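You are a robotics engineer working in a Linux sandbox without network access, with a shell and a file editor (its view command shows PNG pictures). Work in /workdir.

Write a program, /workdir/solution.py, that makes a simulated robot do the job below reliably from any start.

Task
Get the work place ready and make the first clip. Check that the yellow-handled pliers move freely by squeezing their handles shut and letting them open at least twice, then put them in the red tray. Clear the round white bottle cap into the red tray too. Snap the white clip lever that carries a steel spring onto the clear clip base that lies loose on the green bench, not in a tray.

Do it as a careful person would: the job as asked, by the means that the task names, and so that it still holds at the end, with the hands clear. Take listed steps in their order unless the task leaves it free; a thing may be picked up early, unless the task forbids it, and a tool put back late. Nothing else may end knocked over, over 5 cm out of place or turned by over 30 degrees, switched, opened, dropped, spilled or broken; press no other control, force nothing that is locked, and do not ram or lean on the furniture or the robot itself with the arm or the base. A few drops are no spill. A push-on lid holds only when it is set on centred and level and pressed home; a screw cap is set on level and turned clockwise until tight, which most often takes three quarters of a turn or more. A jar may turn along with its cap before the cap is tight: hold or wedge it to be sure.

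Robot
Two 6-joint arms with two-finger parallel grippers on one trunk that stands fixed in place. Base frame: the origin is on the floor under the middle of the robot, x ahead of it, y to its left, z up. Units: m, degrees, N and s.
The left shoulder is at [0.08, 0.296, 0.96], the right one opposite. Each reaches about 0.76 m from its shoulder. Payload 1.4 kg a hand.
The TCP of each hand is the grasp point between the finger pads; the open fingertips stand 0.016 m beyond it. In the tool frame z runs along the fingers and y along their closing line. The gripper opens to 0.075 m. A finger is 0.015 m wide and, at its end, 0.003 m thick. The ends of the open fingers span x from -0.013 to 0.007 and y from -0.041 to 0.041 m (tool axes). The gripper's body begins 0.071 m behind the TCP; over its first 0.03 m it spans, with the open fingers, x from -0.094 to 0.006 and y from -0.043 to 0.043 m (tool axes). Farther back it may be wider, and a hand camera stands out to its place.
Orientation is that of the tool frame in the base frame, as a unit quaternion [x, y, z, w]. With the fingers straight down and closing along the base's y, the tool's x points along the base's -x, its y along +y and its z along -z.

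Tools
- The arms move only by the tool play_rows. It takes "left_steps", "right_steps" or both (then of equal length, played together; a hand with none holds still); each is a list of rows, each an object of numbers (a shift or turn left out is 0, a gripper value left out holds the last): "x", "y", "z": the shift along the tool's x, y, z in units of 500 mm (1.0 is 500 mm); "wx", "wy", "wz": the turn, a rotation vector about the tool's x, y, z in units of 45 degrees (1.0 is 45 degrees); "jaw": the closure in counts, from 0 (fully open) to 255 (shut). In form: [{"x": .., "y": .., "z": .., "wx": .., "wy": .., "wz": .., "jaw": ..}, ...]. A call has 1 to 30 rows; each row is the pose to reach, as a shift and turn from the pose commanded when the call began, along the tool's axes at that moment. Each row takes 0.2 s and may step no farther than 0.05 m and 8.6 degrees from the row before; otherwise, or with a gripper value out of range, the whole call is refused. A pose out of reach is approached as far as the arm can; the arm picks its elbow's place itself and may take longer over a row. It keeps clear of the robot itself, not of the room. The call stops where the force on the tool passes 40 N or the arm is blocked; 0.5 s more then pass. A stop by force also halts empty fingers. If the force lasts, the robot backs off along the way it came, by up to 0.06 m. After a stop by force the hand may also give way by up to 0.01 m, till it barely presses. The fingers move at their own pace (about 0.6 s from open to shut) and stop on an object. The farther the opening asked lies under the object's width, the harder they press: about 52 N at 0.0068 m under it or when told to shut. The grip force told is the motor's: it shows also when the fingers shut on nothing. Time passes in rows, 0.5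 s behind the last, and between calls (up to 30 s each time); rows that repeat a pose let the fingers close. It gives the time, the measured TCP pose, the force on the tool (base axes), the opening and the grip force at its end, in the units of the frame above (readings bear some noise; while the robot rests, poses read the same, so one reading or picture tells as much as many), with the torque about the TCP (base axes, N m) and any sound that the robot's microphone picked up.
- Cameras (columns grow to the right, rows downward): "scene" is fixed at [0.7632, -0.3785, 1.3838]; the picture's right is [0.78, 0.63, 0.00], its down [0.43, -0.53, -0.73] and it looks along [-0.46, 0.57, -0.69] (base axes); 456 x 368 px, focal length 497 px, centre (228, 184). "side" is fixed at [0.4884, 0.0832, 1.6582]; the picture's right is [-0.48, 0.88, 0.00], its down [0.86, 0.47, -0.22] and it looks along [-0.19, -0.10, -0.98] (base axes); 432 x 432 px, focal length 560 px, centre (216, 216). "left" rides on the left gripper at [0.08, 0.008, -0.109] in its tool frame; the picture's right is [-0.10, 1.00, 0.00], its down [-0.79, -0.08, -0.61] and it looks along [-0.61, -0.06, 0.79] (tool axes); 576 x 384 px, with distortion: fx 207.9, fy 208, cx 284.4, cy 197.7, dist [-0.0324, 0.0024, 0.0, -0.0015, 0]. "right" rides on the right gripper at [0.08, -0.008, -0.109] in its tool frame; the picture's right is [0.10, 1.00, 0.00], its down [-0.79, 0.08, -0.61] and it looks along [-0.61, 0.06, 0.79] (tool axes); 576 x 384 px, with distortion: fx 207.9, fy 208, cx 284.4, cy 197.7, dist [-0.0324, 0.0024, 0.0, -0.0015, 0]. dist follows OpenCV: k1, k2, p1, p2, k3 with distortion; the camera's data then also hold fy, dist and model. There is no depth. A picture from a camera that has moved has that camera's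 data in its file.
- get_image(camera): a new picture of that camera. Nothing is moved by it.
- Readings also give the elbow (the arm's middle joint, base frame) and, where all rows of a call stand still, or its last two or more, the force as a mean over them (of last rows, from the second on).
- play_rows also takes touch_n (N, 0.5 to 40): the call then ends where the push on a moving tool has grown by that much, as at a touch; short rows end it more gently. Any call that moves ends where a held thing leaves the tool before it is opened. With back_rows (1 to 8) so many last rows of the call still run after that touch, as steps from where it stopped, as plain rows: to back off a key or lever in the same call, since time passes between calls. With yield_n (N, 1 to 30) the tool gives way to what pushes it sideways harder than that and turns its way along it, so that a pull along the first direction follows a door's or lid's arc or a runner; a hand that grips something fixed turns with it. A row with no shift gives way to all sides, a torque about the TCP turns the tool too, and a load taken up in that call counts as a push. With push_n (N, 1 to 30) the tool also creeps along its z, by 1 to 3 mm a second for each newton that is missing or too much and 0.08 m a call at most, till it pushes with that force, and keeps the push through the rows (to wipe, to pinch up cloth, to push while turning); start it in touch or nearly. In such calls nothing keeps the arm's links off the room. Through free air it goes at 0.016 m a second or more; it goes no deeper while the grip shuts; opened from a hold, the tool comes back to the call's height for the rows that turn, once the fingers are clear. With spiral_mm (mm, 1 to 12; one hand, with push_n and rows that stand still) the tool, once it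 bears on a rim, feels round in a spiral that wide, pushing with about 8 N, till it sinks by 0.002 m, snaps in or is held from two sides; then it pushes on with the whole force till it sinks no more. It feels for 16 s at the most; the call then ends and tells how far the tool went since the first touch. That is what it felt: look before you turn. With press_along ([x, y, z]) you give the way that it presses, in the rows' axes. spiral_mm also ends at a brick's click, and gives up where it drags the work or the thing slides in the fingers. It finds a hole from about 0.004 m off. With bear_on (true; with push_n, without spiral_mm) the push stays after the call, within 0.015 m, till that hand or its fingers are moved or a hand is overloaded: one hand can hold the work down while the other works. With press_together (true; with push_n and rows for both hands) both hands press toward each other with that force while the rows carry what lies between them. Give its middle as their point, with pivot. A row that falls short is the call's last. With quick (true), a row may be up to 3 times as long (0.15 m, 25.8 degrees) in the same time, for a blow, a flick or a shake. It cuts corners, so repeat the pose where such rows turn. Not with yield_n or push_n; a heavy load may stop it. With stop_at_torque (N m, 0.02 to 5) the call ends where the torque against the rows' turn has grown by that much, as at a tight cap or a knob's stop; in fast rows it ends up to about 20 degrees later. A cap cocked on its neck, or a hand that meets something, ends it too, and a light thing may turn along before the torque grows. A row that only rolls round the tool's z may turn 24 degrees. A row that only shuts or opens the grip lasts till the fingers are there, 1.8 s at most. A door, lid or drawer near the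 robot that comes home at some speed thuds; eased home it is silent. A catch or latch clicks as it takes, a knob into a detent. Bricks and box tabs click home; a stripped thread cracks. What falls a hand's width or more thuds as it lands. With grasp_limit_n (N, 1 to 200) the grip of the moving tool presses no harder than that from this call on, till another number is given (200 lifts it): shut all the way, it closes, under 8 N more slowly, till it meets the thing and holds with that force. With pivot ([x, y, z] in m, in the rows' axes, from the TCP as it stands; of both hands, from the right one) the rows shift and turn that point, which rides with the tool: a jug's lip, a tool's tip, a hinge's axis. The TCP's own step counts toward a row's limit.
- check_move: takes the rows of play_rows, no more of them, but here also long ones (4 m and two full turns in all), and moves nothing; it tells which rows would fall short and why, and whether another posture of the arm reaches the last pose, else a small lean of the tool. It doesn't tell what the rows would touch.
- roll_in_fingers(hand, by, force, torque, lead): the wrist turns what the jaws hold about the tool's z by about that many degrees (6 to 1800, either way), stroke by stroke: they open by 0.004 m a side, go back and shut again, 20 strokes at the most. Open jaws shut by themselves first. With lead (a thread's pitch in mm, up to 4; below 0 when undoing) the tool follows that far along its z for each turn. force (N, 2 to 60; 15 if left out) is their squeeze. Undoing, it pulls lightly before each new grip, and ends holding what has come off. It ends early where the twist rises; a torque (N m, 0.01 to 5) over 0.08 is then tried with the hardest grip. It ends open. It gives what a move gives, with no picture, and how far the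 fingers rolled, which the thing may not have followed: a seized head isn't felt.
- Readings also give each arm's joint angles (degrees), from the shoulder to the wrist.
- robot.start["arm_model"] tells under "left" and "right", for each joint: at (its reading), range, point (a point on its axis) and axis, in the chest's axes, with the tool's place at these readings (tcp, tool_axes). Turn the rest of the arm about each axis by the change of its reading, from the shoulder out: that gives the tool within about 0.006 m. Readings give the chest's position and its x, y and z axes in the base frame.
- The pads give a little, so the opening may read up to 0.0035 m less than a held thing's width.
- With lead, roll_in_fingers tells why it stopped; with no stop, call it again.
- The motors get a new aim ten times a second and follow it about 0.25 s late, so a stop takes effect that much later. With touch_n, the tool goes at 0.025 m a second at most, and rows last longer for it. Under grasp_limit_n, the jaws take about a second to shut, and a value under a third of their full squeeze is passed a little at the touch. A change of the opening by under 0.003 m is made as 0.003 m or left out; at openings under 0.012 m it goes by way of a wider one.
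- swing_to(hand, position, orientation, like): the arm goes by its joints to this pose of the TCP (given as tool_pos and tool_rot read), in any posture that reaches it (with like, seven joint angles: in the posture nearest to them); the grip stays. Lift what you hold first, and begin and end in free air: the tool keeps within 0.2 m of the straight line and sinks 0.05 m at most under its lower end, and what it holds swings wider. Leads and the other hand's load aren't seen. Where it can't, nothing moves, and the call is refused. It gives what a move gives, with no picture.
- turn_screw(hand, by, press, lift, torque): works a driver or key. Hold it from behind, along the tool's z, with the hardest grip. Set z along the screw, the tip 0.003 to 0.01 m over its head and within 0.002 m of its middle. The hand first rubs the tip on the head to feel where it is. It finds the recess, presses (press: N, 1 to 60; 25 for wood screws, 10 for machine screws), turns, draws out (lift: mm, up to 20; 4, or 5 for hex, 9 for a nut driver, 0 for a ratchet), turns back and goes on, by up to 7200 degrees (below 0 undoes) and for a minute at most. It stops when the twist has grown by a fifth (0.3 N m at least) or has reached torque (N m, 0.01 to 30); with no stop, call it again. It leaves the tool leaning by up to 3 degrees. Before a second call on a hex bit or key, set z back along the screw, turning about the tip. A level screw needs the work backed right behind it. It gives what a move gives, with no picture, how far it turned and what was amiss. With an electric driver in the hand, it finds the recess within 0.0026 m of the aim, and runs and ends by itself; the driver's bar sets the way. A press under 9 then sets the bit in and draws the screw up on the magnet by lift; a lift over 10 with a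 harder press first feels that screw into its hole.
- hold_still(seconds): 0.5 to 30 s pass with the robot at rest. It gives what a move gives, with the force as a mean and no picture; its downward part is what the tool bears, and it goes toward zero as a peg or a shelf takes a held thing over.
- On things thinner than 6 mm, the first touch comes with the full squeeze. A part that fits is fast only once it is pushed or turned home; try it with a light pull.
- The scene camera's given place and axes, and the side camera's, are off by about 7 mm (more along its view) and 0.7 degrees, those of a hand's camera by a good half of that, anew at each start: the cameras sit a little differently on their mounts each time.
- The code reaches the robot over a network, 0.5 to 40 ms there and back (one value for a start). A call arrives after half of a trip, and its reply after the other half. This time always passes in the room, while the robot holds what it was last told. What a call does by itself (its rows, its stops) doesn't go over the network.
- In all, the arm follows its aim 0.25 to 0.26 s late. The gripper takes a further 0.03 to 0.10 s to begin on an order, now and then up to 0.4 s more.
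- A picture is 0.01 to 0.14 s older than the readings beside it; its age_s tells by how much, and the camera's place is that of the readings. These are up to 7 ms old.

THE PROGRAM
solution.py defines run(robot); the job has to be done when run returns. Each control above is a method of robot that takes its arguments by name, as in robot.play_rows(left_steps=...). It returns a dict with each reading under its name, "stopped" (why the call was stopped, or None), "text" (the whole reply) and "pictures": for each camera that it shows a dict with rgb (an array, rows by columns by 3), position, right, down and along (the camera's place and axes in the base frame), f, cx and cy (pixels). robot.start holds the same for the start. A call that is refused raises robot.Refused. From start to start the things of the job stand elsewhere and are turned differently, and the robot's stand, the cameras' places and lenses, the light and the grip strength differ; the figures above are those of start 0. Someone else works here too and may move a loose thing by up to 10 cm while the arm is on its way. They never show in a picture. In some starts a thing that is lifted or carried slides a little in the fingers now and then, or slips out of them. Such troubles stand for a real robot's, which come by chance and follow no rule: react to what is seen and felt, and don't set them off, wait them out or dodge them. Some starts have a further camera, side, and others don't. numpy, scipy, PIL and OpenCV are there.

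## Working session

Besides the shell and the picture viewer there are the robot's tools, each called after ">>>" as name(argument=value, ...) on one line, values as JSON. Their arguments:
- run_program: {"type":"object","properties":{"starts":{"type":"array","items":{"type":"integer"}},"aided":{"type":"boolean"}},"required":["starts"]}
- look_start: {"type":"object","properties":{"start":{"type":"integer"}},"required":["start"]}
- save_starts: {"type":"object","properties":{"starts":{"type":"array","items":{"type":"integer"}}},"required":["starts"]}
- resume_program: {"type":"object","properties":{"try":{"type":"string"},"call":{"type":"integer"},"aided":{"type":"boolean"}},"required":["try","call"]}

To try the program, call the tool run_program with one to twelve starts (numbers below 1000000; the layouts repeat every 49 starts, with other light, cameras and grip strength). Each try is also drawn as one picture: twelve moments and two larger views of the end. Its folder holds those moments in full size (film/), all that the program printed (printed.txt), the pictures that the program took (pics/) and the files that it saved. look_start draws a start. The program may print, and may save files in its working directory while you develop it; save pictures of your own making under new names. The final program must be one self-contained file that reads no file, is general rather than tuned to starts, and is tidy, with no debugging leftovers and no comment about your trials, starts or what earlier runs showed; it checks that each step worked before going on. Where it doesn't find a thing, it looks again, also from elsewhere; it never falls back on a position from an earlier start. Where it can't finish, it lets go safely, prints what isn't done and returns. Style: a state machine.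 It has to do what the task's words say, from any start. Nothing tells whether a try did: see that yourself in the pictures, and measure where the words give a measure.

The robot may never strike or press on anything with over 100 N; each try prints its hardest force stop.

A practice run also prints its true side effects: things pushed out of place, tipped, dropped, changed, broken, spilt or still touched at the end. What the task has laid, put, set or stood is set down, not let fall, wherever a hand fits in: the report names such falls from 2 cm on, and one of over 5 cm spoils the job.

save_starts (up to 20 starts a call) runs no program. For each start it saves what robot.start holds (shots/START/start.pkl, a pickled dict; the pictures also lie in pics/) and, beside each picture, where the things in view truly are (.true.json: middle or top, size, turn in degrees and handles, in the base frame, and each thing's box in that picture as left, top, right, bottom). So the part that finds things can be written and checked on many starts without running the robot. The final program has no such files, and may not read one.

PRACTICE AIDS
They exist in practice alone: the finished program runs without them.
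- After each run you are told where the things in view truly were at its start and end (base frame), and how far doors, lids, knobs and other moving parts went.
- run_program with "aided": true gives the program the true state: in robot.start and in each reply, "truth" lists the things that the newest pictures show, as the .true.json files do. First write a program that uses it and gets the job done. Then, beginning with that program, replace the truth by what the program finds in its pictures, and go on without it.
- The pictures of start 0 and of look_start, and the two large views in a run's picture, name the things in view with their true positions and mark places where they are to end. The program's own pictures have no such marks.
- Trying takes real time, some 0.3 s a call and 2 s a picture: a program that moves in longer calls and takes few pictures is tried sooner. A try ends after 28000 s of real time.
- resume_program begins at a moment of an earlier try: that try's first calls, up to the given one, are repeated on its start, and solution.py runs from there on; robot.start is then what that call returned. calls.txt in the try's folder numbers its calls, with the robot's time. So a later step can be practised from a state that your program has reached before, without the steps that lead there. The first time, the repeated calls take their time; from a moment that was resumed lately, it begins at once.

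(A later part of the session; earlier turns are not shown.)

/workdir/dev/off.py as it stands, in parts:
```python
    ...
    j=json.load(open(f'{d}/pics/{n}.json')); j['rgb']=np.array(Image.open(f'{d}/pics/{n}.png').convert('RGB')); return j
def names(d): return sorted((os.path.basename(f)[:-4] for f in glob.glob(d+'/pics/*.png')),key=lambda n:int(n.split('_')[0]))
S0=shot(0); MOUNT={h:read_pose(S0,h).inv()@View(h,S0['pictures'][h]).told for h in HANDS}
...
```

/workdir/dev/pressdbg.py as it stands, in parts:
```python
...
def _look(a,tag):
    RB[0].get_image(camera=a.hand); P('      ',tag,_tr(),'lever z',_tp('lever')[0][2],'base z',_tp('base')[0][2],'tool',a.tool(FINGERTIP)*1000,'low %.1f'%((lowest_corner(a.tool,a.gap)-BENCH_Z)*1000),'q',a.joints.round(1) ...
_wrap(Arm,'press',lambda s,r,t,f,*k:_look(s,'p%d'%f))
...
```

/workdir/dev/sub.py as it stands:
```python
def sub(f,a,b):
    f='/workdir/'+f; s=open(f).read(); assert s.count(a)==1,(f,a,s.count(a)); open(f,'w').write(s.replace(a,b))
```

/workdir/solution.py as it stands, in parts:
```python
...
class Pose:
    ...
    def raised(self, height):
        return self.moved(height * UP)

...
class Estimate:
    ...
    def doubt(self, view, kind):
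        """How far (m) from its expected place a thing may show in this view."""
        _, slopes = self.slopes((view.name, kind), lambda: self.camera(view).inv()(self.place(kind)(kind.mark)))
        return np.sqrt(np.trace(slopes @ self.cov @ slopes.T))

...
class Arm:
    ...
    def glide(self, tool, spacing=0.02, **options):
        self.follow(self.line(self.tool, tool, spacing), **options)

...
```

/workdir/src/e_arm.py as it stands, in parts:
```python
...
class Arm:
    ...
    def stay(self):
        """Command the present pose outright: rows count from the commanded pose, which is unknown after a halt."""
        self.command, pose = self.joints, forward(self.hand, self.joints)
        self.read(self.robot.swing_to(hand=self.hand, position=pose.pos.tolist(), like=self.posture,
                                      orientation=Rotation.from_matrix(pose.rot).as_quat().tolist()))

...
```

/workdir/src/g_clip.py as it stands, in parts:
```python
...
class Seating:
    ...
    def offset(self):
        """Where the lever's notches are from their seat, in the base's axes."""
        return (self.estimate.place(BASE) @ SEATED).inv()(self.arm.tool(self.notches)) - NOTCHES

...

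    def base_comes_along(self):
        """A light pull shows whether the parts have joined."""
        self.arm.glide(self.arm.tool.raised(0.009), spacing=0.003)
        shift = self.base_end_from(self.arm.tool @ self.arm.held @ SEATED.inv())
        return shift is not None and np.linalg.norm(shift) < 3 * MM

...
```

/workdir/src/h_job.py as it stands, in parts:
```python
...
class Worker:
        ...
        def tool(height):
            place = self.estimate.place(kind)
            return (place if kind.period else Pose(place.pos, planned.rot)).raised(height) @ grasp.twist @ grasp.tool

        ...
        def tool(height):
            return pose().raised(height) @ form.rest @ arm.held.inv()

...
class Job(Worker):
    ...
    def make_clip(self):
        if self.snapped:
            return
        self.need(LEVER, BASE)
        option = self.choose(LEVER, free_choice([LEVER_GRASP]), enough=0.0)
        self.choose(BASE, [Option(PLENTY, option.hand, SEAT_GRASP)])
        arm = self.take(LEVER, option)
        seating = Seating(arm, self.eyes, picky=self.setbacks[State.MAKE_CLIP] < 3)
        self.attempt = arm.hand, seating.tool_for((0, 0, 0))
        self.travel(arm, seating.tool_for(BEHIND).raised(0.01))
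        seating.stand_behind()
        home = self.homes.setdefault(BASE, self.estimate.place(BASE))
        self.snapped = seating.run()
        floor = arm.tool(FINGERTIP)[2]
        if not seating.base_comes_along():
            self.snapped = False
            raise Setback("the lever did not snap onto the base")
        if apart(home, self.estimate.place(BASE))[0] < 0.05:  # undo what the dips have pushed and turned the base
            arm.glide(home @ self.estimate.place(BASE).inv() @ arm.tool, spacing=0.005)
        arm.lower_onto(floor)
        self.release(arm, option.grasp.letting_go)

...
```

View /tmp/c1044.png

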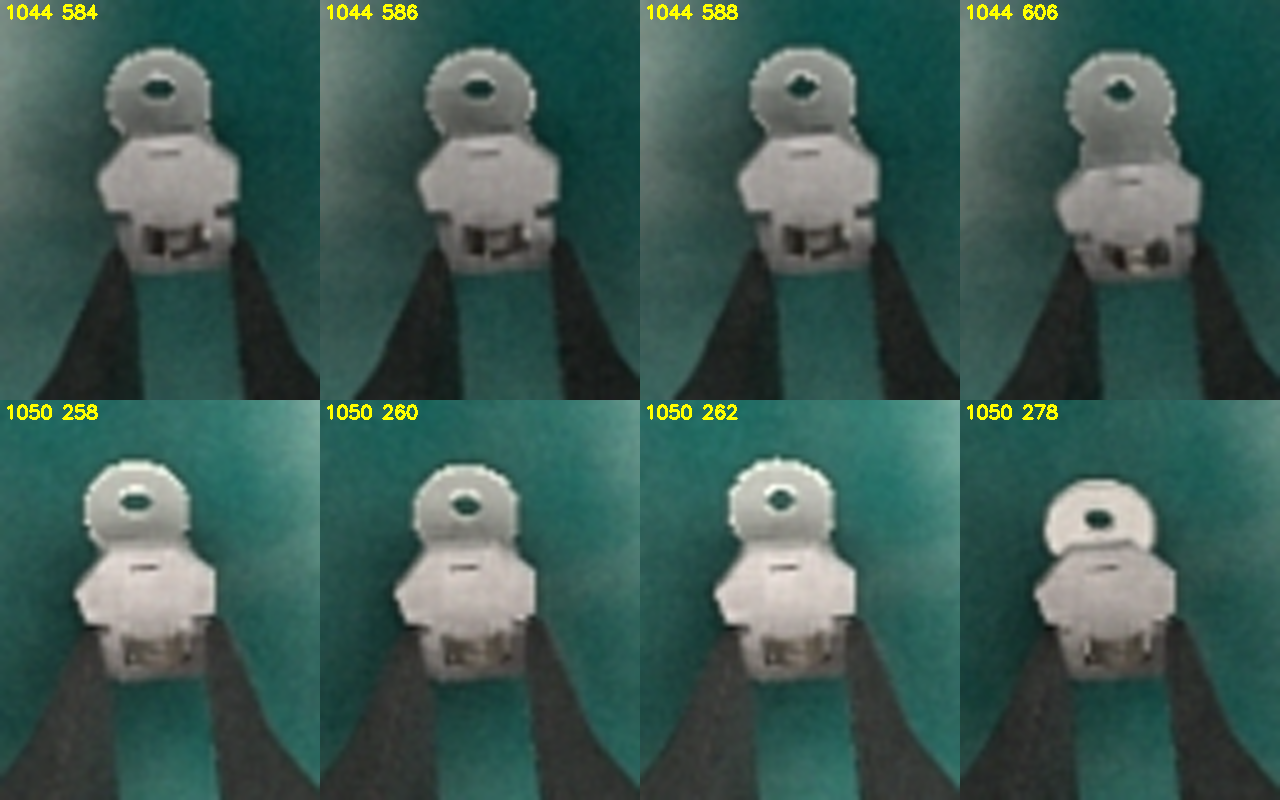

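View /workdir/runs/058_start1044/film.png

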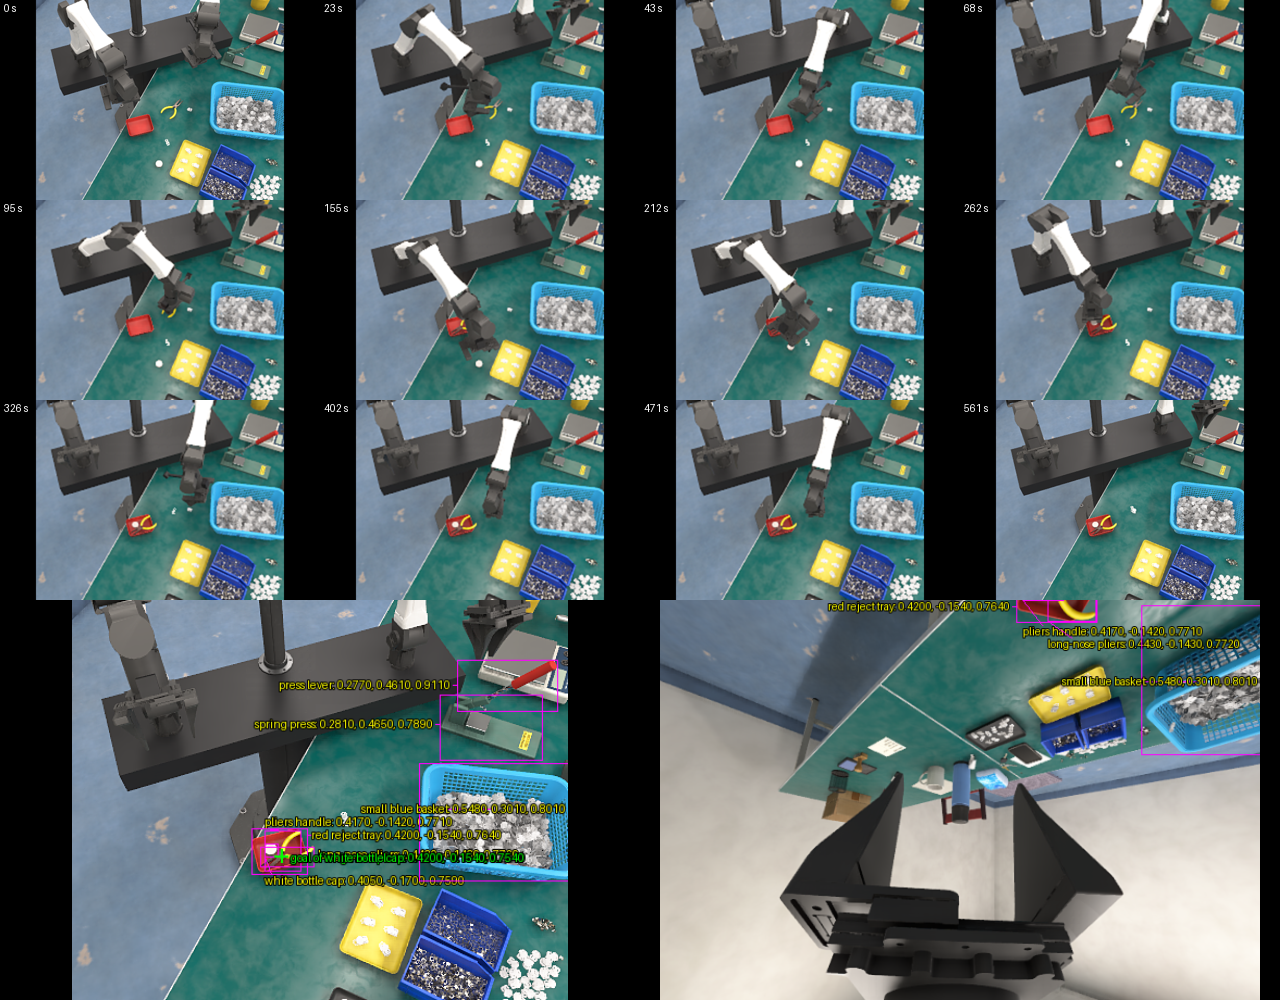

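View /tmp/c1047.png

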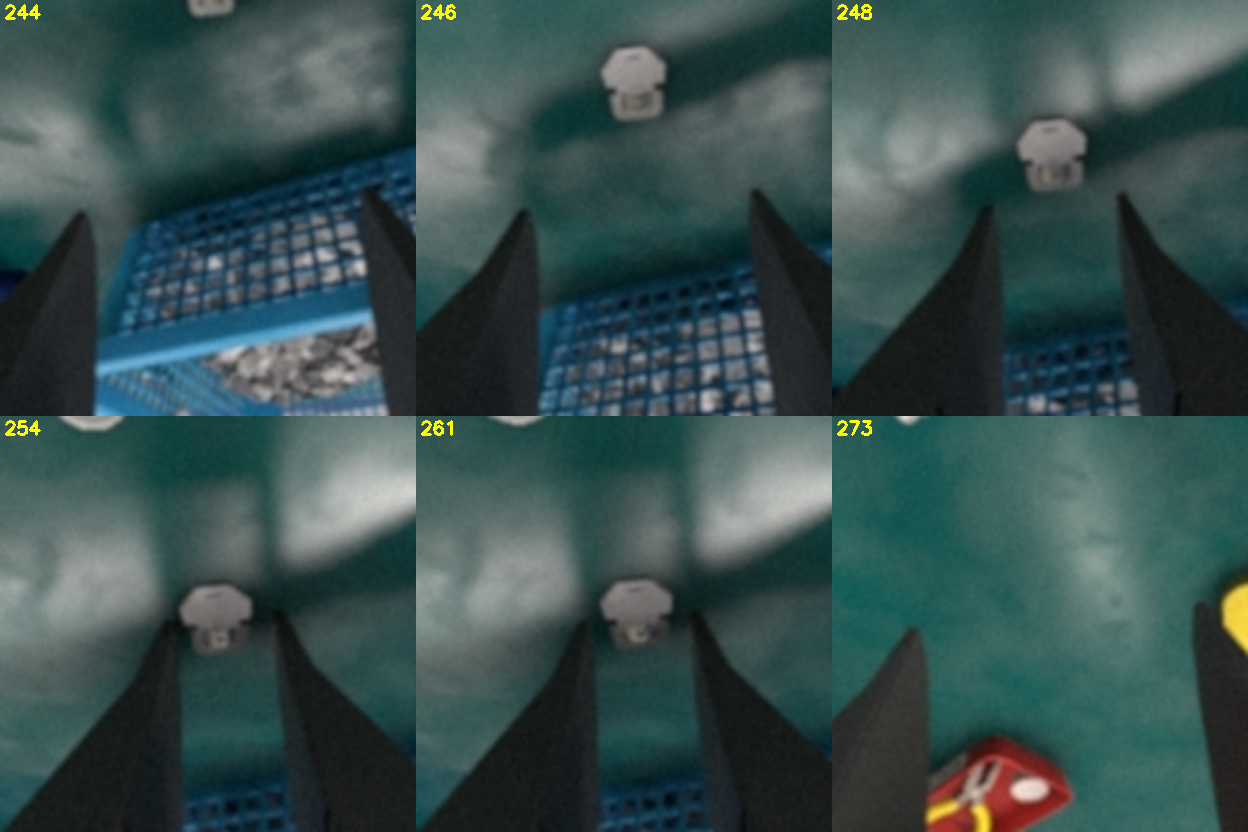

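```bash
cd /workdir && python - <<'E'
import glob,cv2,numpy as np,json,re
r=[]
for s,xyz in ((1044,(0.382,0.017,0.754)),(1043,(0.421,0.046,0.754)),(1041,(0.391,0.028,0.754)),(1050,(0.399,0.019,0.754))):
    d='runs/058_start%d'%s
    j=json.load(open(d+'/pics/000_scene.json')); v=np.array(xyz)-j['position']
    u=j['cx']+j['f']*(v@j['right'])/(v@j['along']); w=j['cy']+j['f']*(v@j['down'])/(v@j['along'])
    im=cv2.imread(sorted(glob.glob(d+'/film/*.png'))[-1]); print(im.shape,u,w)
    c=im[int(w)-20:int(w)+20,int(u)-20:int(u)+20]; c=cv2.resize(c,(320,320),interpolation=cv2.INTER_CUBIC); cv2.putText(c,str(s),(4,18),0,0.6,(0,255,255),2); r.append(c)
t=[]
for d in sorted(glob.glob('runs/056_start*')):
    f=sorted(x for x in glob.glob(d+'/pics/*.png') if x.endswith(('left.png','right.png')))[-1]
    c=cv2.resize(cv2.imread(f)[125:205,245:309],(106,133),interpolation=cv2.INTER_CUBIC); cv2.putText(c,d[-4:],(2,12),0,0.4,(0,255,255),1); t.append(c)
t=np.hstack(t); t=np.pad(t,((0,0),(0,1280-t.shape[1]),(0,0)))
cv2.imwrite('/tmp/z.png',np.vstack([np.hstack(r),t]))
for d in sorted(glob.glob('runs/05[68]_start*')):
    L=[l.split() for l in open(d+'/calls.txt')]; g=[i for i,l in enumerate(L) if 'get_image' in l[3]]
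    fs=sorted(x for x in glob.glob(d+'/pics/*.json') if x.endswith(('left.json','right.json')))[-2:]
    p=[np.array(json.load(open(f))['position']) for f in fs]
    print(d[5:],'calls between last two pictures',g[-1]-g[-2]-1,'rise mm %.1f'%((p[1]-p[0])[2]*1000))
E
```

```text
(400, 640, 3) 251.61097623116342 200.56604289296467
(400, 640, 3) 205.14476949456116 254.8740894047016
(400, 640, 3) 219.4964944476481 285.0801524339152
(400, 640, 3) 222.20428495347184 285.0347966307119
056_start1029 calls between last two pictures 14 rise mm 0.8
056_start1030 calls between last two pictures 14 rise mm 1.5
056_start1031 calls between last two pictures 14 rise mm 1.8
056_start1032 calls between last two pictures 14 rise mm 1.0
056_start1033 calls between last two pictures 14 rise mm 3.3
056_start1034 calls between last two pictures 14 rise mm 3.1
056_start1035 calls between last two pictures 1 rise mm -20.0
056_start1036 calls between last two pictures 16 rise mm -1.8
056_start1037 calls between last two pictures 14 rise mm 3.3
056_start1038 calls between last two pictures 13 rise mm 3.9
056_start1039 calls between last two pictures 14 rise mm 0.8
056_start1040 calls between last two pictures 14 rise mm 3.5
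058_start1034 calls between last two pictures 15 rise mm 4.6
058_start1035 calls between last two pictures 14 rise mm 2.8
058_start1041 calls between last two pictures 14 rise mm 2.6
058_start1042 calls between last two pictures 14 rise mm 2.2
058_start1043 calls between last two pictures 14 rise mm 1.6
058_start1044 calls between last two pictures 16 rise mm 1.4
058_start1045 calls between last two pictures 14 rise mm 2.6
058_start1046 calls between last two pictures 14 rise mm 2.0
058_start1047 calls between last two pictures 0 rise mm -6.1
058_start1048 calls between last two pictures 13 rise mm 0.5
058_start1049 calls between last two pictures 14 rise mm 5.1
058_start1050 calls between last two pictures 14 rise mm 4.6
```

View /tmp/z.png

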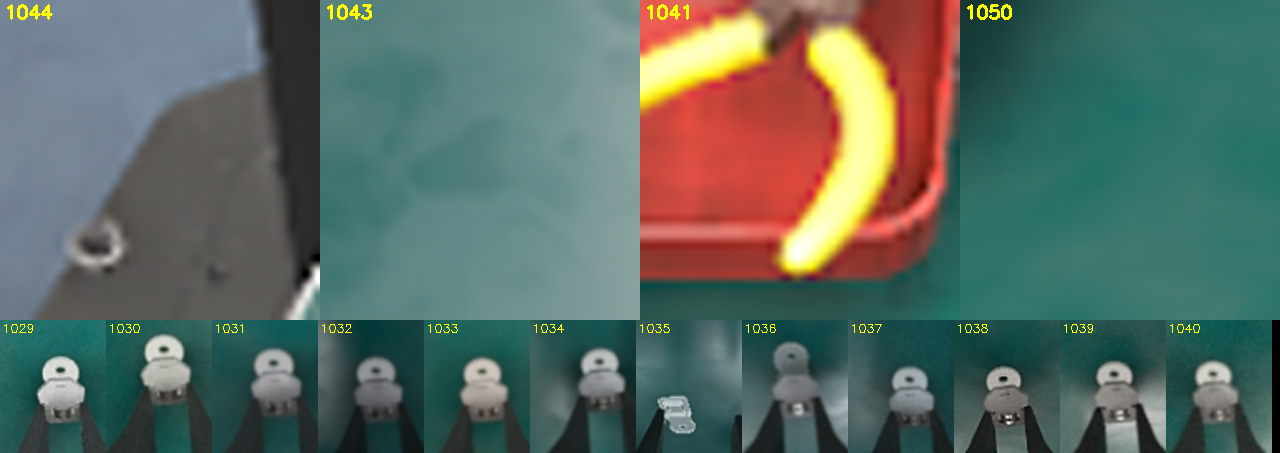

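```bash
cd /workdir && cp solution.py old/solution_058.py && python - <<'E'
import sys; sys.path.insert(0,'dev')
from sub import sub
sub('src/g_clip.py','''    def base_comes_along(self):
        """A light pull shows whether the parts have joined."""
        self.arm.glide(self.arm.tool.raised(0.009), spacing=0.003)
''','''    def base_comes_along(self, snap_heard):
        """A light pull shows whether the parts have joined; without a snap, it goes high enough to leave no doubt."""
        rise = 0.009 if snap_heard else 0.024 - self.offset()[2]
        self.arm.glide(self.arm.tool.raised(rise), spacing=0.003)
''')
sub('src/h_job.py','seating.base_comes_along():','seating.base_comes_along(self.snapped):')
E
cat src/[a-z]_*.py > solution.py && python -c "import solution" && awk 'length>120' solution.py; diff old/solution_058.py solution.py; grep -n -A22 "def locate" solution.py
```

```text
1375,1377c1375,1378
<     def base_comes_along(self):
<         """A light pull shows whether the parts have joined."""
<         self.arm.glide(self.arm.tool.raised(0.009), spacing=0.003)
---
>     def base_comes_along(self, snap_heard):
>         """A light pull shows whether the parts have joined; without a snap, it goes high enough to leave no doubt."""
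>         rise = 0.009 if snap_heard else 0.024 - self.offset()[2]
>         self.arm.glide(self.arm.tool.raised(rise), spacing=0.003)
1698c1699
<         if not seating.base_comes_along():
---
>         if not seating.base_comes_along(self.snapped):
319:    def locate(self, parts_at):
320-        """The shift along x and y at which the parts fit best."""
321-        def parts(x):
322-            self.blur = 0.3 + 0.25 * np.exp(x[2])
323-            return parts_at(x[0] * MM, x[1] * MM)
324-
325-        return self.refine(parts, [0.2, 0.2, 0.3], [5, 5, 1], rounds=14) * [MM, MM, 0]
326-
327-    def detail(self, values, scale):
328-        """Values of the used pixels, less their local mean: this takes out glare and soft shadows."""
329-        picture = np.zeros((self.open.size, values.shape[1] + 1), np.float32)
330-        picture[self.used] = np.c_[values, np.ones(len(values))]
331-        smooth = cv2.GaussianBlur(picture.reshape(*self.open.shape, -1), (0, 0), scale)
332-        smooth = smooth.reshape(picture.shape)[self.used]
333-        return values - smooth[:, :-1] / smooth[:, -1:]
334-
335-    def likeness(self, parts, tint, scale):
336-        """Correlation of a colour measure with the drawing, whose first material has to stand out in it.
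337-        Where little of that material shows, the quality of the fit has to do."""
338-        self.learn_background(parts, reach=3)
339-        if len(self.used) < 12:
340-            return 0.0
341-        cover = self.cover(parts)[self.used]
```

>>> run_program(starts=[1051,1052,1053,1054])

```text
start 1051: the program ran to its end; ended at 255 s after 230 calls; force stops 0; side effects: none; picture: runs/059_start1051/film.png
truly, at the start (base frame, m): pliers handle middle [0.467, -0.023, 0.755], turned to -0.0 degrees (shut 0.0, open 18.0); long-nose pliers middle [0.463, -0.049, 0.755], turned 4.0 degrees; reject tray top [0.615, -0.139, 0.754], turned -35.0 degrees; white bottle cap middle [0.554, 0.051, 0.755], turned -88.0 degrees; clear clip base middle [0.455, 0.087, 0.753], turned 145.0 degrees; sprung white clip lever middle [0.486, 0.161, 0.754], turned -135.0 degrees; press lever middle [0.347, 0.531, 0.911], turned to -0.0 degrees (shut 0.0, open 42.0); red reject tray middle [0.615, -0.139, 0.764], turned -35.0 degrees; small blue basket middle [0.619, 0.371, 0.801], turned 151.0 degrees; spring press middle [0.352, 0.536, 0.789], turned 135.0 degrees; clip thumb lever middle [0.672, 0.073, 0.758], turned to -0.0 degrees (shut 0.0, open 8.0); clip thumb lever middle [0.709, 0.107, 0.758], turned to -0.0 degrees (shut 0.0, open 8.0); clip thumb lever middle [0.706, 0.039, 0.758], turned to -0.0 degrees (shut 0.0, open 8.0)
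truly, at the end (base frame, m): pliers handle middle [0.629, -0.144, 0.772], turned to -0.0 degrees (shut 0.0, open 18.0); long-nose pliers middle [0.613, -0.165, 0.772], turned -23.0 degrees; reject tray top [0.615, -0.139, 0.754], turned -35.0 degrees; white bottle cap middle [0.609, -0.11, 0.759], turned -27.0 degrees; clear clip base middle [0.453, 0.088, 0.753], turned 144.0 degrees; press lever middle [0.347, 0.531, 0.911], turned to -0.0 degrees (shut 0.0, open 42.0); spring press middle [0.352, 0.536, 0.789], turned 135.0 degrees; small blue basket middle [0.619, 0.371, 0.801], turned 151.0 degrees
truly, parts that move: pliers handle turns from 0 (shut) to 18 (open) degrees: -0 at the start, -0 to 18.5 on the way, -0 at the end; press lever turns from 0 (shut) to 42 (open) degrees: -0 at the start, -0 to -0 on the way, -0 at the end; clip thumb lever turns from 0 (shut) to 8 (open) degrees: -0 at the start, -0 to -0 on the way, -0 at the end; clip thumb lever turns from 0 (shut) to 8 (open) degrees: -0 at the start, -0 to -0 on the way, -0 at the end; clip thumb lever turns from 0 (shut) to 8 (open) degrees: -0 at the start, -0 to -0 on the way, -0 at the end; clip thumb lever turns from 0 (shut) to 8 (open) degrees: -0 at the start, -0 to -0 on the way, -0 at the end; clip thumb lever turns from 0 (shut) to 8 (open) degrees: -0 at the start, -0 to -0 on the way, -0 at the end; clip thumb lever turns from 0 (shut) to 8 (open) degrees: -0 at the start, -0 to -0 on the way, -0 at the end
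The job is done.

start 1052: the program ran to its end; ended at 334 s after 313 calls; force stops 0; side effects: none; picture: runs/059_start1052/film.png
truly, at the start (base frame, m): pliers handle middle [0.525, -0.08, 0.755], turned to -0.0 degrees (shut 0.0, open 18.0); long-nose pliers middle [0.502, -0.091, 0.755], turned -51.0 degrees; reject tray top [0.581, -0.188, 0.754], turned 40.0 degrees; white bottle cap middle [0.57, -0.049, 0.755], turned 35.0 degrees; clear clip base middle [0.385, 0.105, 0.753], turned 21.0 degrees; sprung white clip lever middle [0.451, 0.126, 0.754], turned -135.0 degrees; red reject tray middle [0.581, -0.188, 0.764], turned 40.0 degrees; press lever middle [0.312, 0.496, 0.911], turned to -0.0 degrees (shut 0.0, open 42.0)
truly, at the end (base frame, m): pliers handle middle [0.582, -0.16, 0.773], turned to -0.0 degrees (shut 0.0, open 18.0); long-nose pliers middle [0.59, -0.185, 0.771], turned 30.0 degrees; reject tray top [0.582, -0.188, 0.754], turned 40.0 degrees; white bottle cap middle [0.576, -0.214, 0.759], turned -6.0 degrees; clear clip base middle [0.421, 0.054, 0.753], turned 59.0 degrees; small blue basket middle [0.583, 0.336, 0.801], turned 151.0 degrees; spring press middle [0.316, 0.5, 0.789], turned 135.0 degrees
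truly, parts that move: pliers handle turns from 0 (shut) to 18 (open) degrees: -0 at the start, -0 to 18.5 on the way, -0 at the end; press lever turns from 0 (shut) to 42 (open) degrees: -0 at the start, -0 to -0 on the way, -0 at the end; clip thumb lever turns from 0 (shut) to 8 (open) degrees: -0 at the start, -0 to -0 on the way, -0 at the end; clip thumb lever turns from 0 (shut) to 8 (open) degrees: -0 at the start, -0 to -0 on the way, -0 at the end; clip thumb lever turns from 0 (shut) to 8 (open) degrees: -0 at the start, -0 to -0 on the way, -0 at the end; clip thumb lever turns from 0 (shut) to 8 (open) degrees: -0 at the start, -0 to -0 on the way, -0 at the end; clip thumb lever turns from 0 (shut) to 8 (open) degrees: -0 at the start, -0 to -0 on the way, -0 at the end; clip thumb lever turns from 0 (shut) to 8 (open) degrees: -0 at the start, -0 to -0 on the way, -0 at the end
Setback in snapping the lever onto the base: no base at the expected place
The job is done.

start 1053: the program ran to its end; ended at 370 s after 339 calls; force stops 0; side effects: none; picture: runs/059_start1053/film.png
truly, at the start (base frame, m): pliers handle middle [0.428, -0.048, 0.755], turned to -0.0 degrees (shut 0.0, open 18.0); long-nose pliers middle [0.414, -0.026, 0.755], turned -132.0 degrees; reject tray top [0.547, -0.134, 0.754], turned 138.0 degrees; white bottle cap middle [0.47, 0.081, 0.755], turned -114.0 degrees; clear clip base middle [0.441, 0.165, 0.753], turned -165.0 degrees; sprung white clip lever middle [0.486, 0.161, 0.754], turned -135.0 degrees; press lever middle [0.347, 0.531, 0.911], turned to -0.0 degrees (shut 0.0, open 42.0); spring press middle [0.352, 0.536, 0.789], turned 135.0 degrees; small blue basket middle [0.619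, 0.371, 0.801], turned 151.0 degrees; red reject tray middle [0.547, -0.134, 0.764], turned 138.0 degrees; clip thumb lever middle [0.672, 0.073, 0.758], turned to -0.0 degrees (shut 0.0, open 8.0)
truly, at the end (base frame, m): pliers handle middle [0.515, -0.134, 0.774], turned to -0.0 degrees (shut 0.0, open 18.0); long-nose pliers middle [0.538, -0.124, 0.771], turned 127.0 degrees; reject tray top [0.546, -0.134, 0.754], turned 138.0 degrees; white bottle cap middle [0.574, -0.141, 0.759], turned -134.0 degrees; clear clip base middle [0.421, 0.175, 0.753], turned 130.0 degrees; press lever middle [0.347, 0.531, 0.911], turned to -0.0 degrees (shut 0.0, open 42.0); sprung white clip lever middle [0.423, 0.173, 0.754], turned 130.0 degrees; steel clip spring middle [0.426, 0.169, 0.754], turned 130.0 degrees; spring press middle [0.352, 0.536, 0.789], turned 135.0 degrees; small blue basket middle [0.619, 0.371, 0.801], turned 151.0 degrees
truly, parts that move: pliers handle turns from 0 (shut) to 18 (open) degrees: -0 at the start, -0 to 18.5 on the way, -0 at the end; press lever turns from 0 (shut) to 42 (open) degrees: -0 at the start, -0 to -0 on the way, -0 at the end; clip thumb lever turns from 0 (shut) to 8 (open) degrees: -0 at the start, -0 to -0 on the way, -0 at the end; clip thumb lever turns from 0 (shut) to 8 (open) degrees: -0 at the start, -0 to -0 on the way, -0 at the end; clip thumb lever turns from 0 (shut) to 8 (open) degrees: -0 at the start, -0 to -0 on the way, -0 at the end; clip thumb lever turns from 0 (shut) to 8 (open) degrees: -0 at the start, -0 to -0 on the way, -0 at the end; clip thumb lever turns from 0 (shut) to 8 (open) degrees: -0 at the start, -0 to -0 on the way, -0 at the end; clip thumb lever turns from 0 (shut) to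 8 (open) degrees: -0 at the start, -0 to -0 on the way, -0 at the end
Setback in putting the pliers in the tray: right arm: the pliers slipped out of the fingers
Setback in snapping the lever onto the base: something holds the hand up
The job is done.

start 1054: the program ran to its end; ended at 483 s after 539 calls; force stops 0; side effects: none; picture: runs/059_start1054/film.png
truly, at the start (base frame, m): pliers handle middle [0.42, 0.05, 0.755], turned to -0.0 degrees (shut 0.0, open 18.0); long-nose pliers middle [0.426, 0.075, 0.755], turned -178.0 degrees; reject tray top [0.52, -0.095, 0.754], turned 34.0 degrees; white bottle cap middle [0.585, 0.0, 0.755], turned 99.0 degrees; clear clip base middle [0.547, 0.037, 0.753], turned -169.0 degrees; sprung white clip lever middle [0.451, 0.197, 0.754], turned -135.0 degrees; red reject tray middle [0.52, -0.095, 0.764], turned 34.0 degrees; clip thumb lever middle [0.637, 0.109, 0.758], turned to -0.0 degrees (shut 0.0, open 8.0); clip thumb lever middle [0.673, 0.142, 0.758], turned to -0.0 degrees (shut 0.0, open 8.0); small blue basket middle [0.583, 0.407, 0.801], turned 151.0 degrees; clip thumb lever middle [0.671, 0.075, 0.758], turned to -0.0 degrees (shut 0.0, open 8.0); press lever middle [0.312, 0.567, 0.911], turned to -0.0 degrees (shut 0.0, open 42.0); yellow parts tray middle [0.688, 0.094, 0.759], turned 135.0 degrees
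truly, at the end (base frame, m): pliers handle middle [0.512, -0.104, 0.771], turned to -0.0 degrees (shut 0.0, open 18.0); long-nose pliers middle [0.497, -0.084, 0.772], turned -127.0 degrees; reject tray top [0.52, -0.095, 0.754], turned 35.0 degrees; white bottle cap middle [0.551, -0.091, 0.759], turned 59.0 degrees; clear clip base middle [0.444, 0.107, 0.753], turned -148.0 degrees; press lever middle [0.312, 0.567, 0.911], turned to -0.0 degrees (shut 0.0, open 42.0); small blue basket middle [0.583, 0.407, 0.801], turned 151.0 degrees; steel clip spring middle [0.45, 0.111, 0.754], turned -148.0 degrees; sprung white clip lever middle [0.446, 0.109, 0.754], turned -148.0 degrees
truly, parts that move: pliers handle turns from 0 (shut) to 18 (open) degrees: -0 at the start, -0 to 18.5 on the way, -0 at the end; clip thumb lever turns from 0 (shut) to 8 (open) degrees: -0 at the start, -0 to -0 on the way, -0 at the end; clip thumb lever turns from 0 (shut) to 8 (open) degrees: -0 at the start, -0 to -0 on the way, -0 at the end; clip thumb lever turns from 0 (shut) to 8 (open) degrees: -0 at the start, -0 to -0 on the way, -0 at the end; press lever turns from 0 (shut) to 42 (open) degrees: -0 at the start, -0 to -0 on the way, -0 at the end; clip thumb lever turns from 0 (shut) to 8 (open) degrees: -0 at the start, -0 to -0 on the way, -0 at the end; clip thumb lever turns from 0 (shut) to 8 (open) degrees: -0 at the start, -0 to -0 on the way, -0 at the end; clip thumb lever turns from 0 (shut) to 8 (open) degrees: -0 at the start, -0 to -0 on the way, -0 at the end
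The job is done.
```

```bash
cd /workdir && python - <<'E'
import glob,cv2,numpy as np
t=[]
for d in sorted(glob.glob('runs/059_start*')):
    f=sorted(x for x in glob.glob(d+'/pics/*.png') if x.endswith(('left.png','right.png')))[-1]
    c=cv2.resize(cv2.imread(f)[125:205,245:309],(320,400),interpolation=cv2.INTER_CUBIC); cv2.putText(c,d[-4:],(2,18),0,0.6,(0,255,255),2)
    e=cv2.resize(cv2.imread(sorted(glob.glob(d+'/film/*.png'))[-1])[:,72:568],(320,258),interpolation=cv2.INTER_AREA)
    t.append(np.vstack([c,e]))
    L=[l.split() for l in open(d+'/calls.txt')]; g=[i for i,l in enumerate(L) if 'get_image' in l[3]]
    print(d,'calls between last two pictures',g[-1]-g[-2]-1)
cv2.imwrite('/tmp/z2.png',np.hstack(t))
E
cmp solution.py runs/059_start1051/solution.py && echo same; grep -n "open(\|pickle\|imwrite\|truth\|print(" solution.py
```

```text
runs/059_start1051 calls between last two pictures 14
runs/059_start1052 calls between last two pictures 14
runs/059_start1053 calls between last two pictures 14
runs/059_start1054 calls between last two pictures 13
same
1644:                print(f"Setback in {state.value}: {setback}")
1653:        print("Not done: " + "; ".join(undone) if undone else "The job is done.")
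```

View /tmp/z2.png

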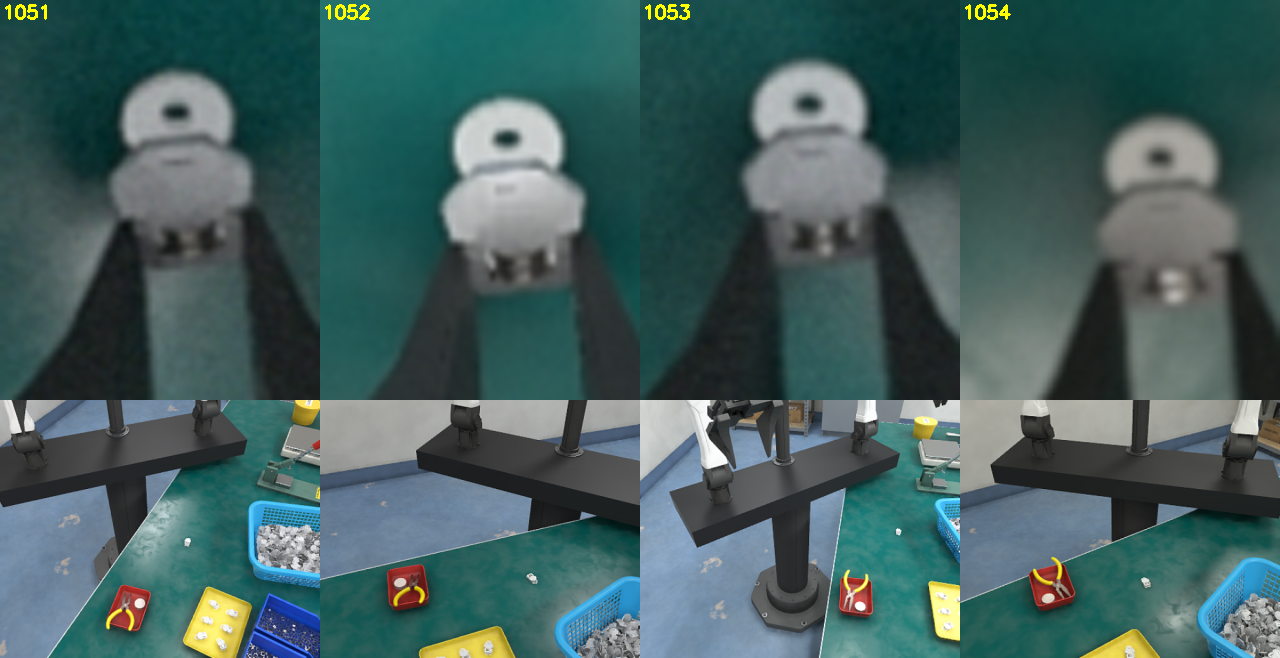

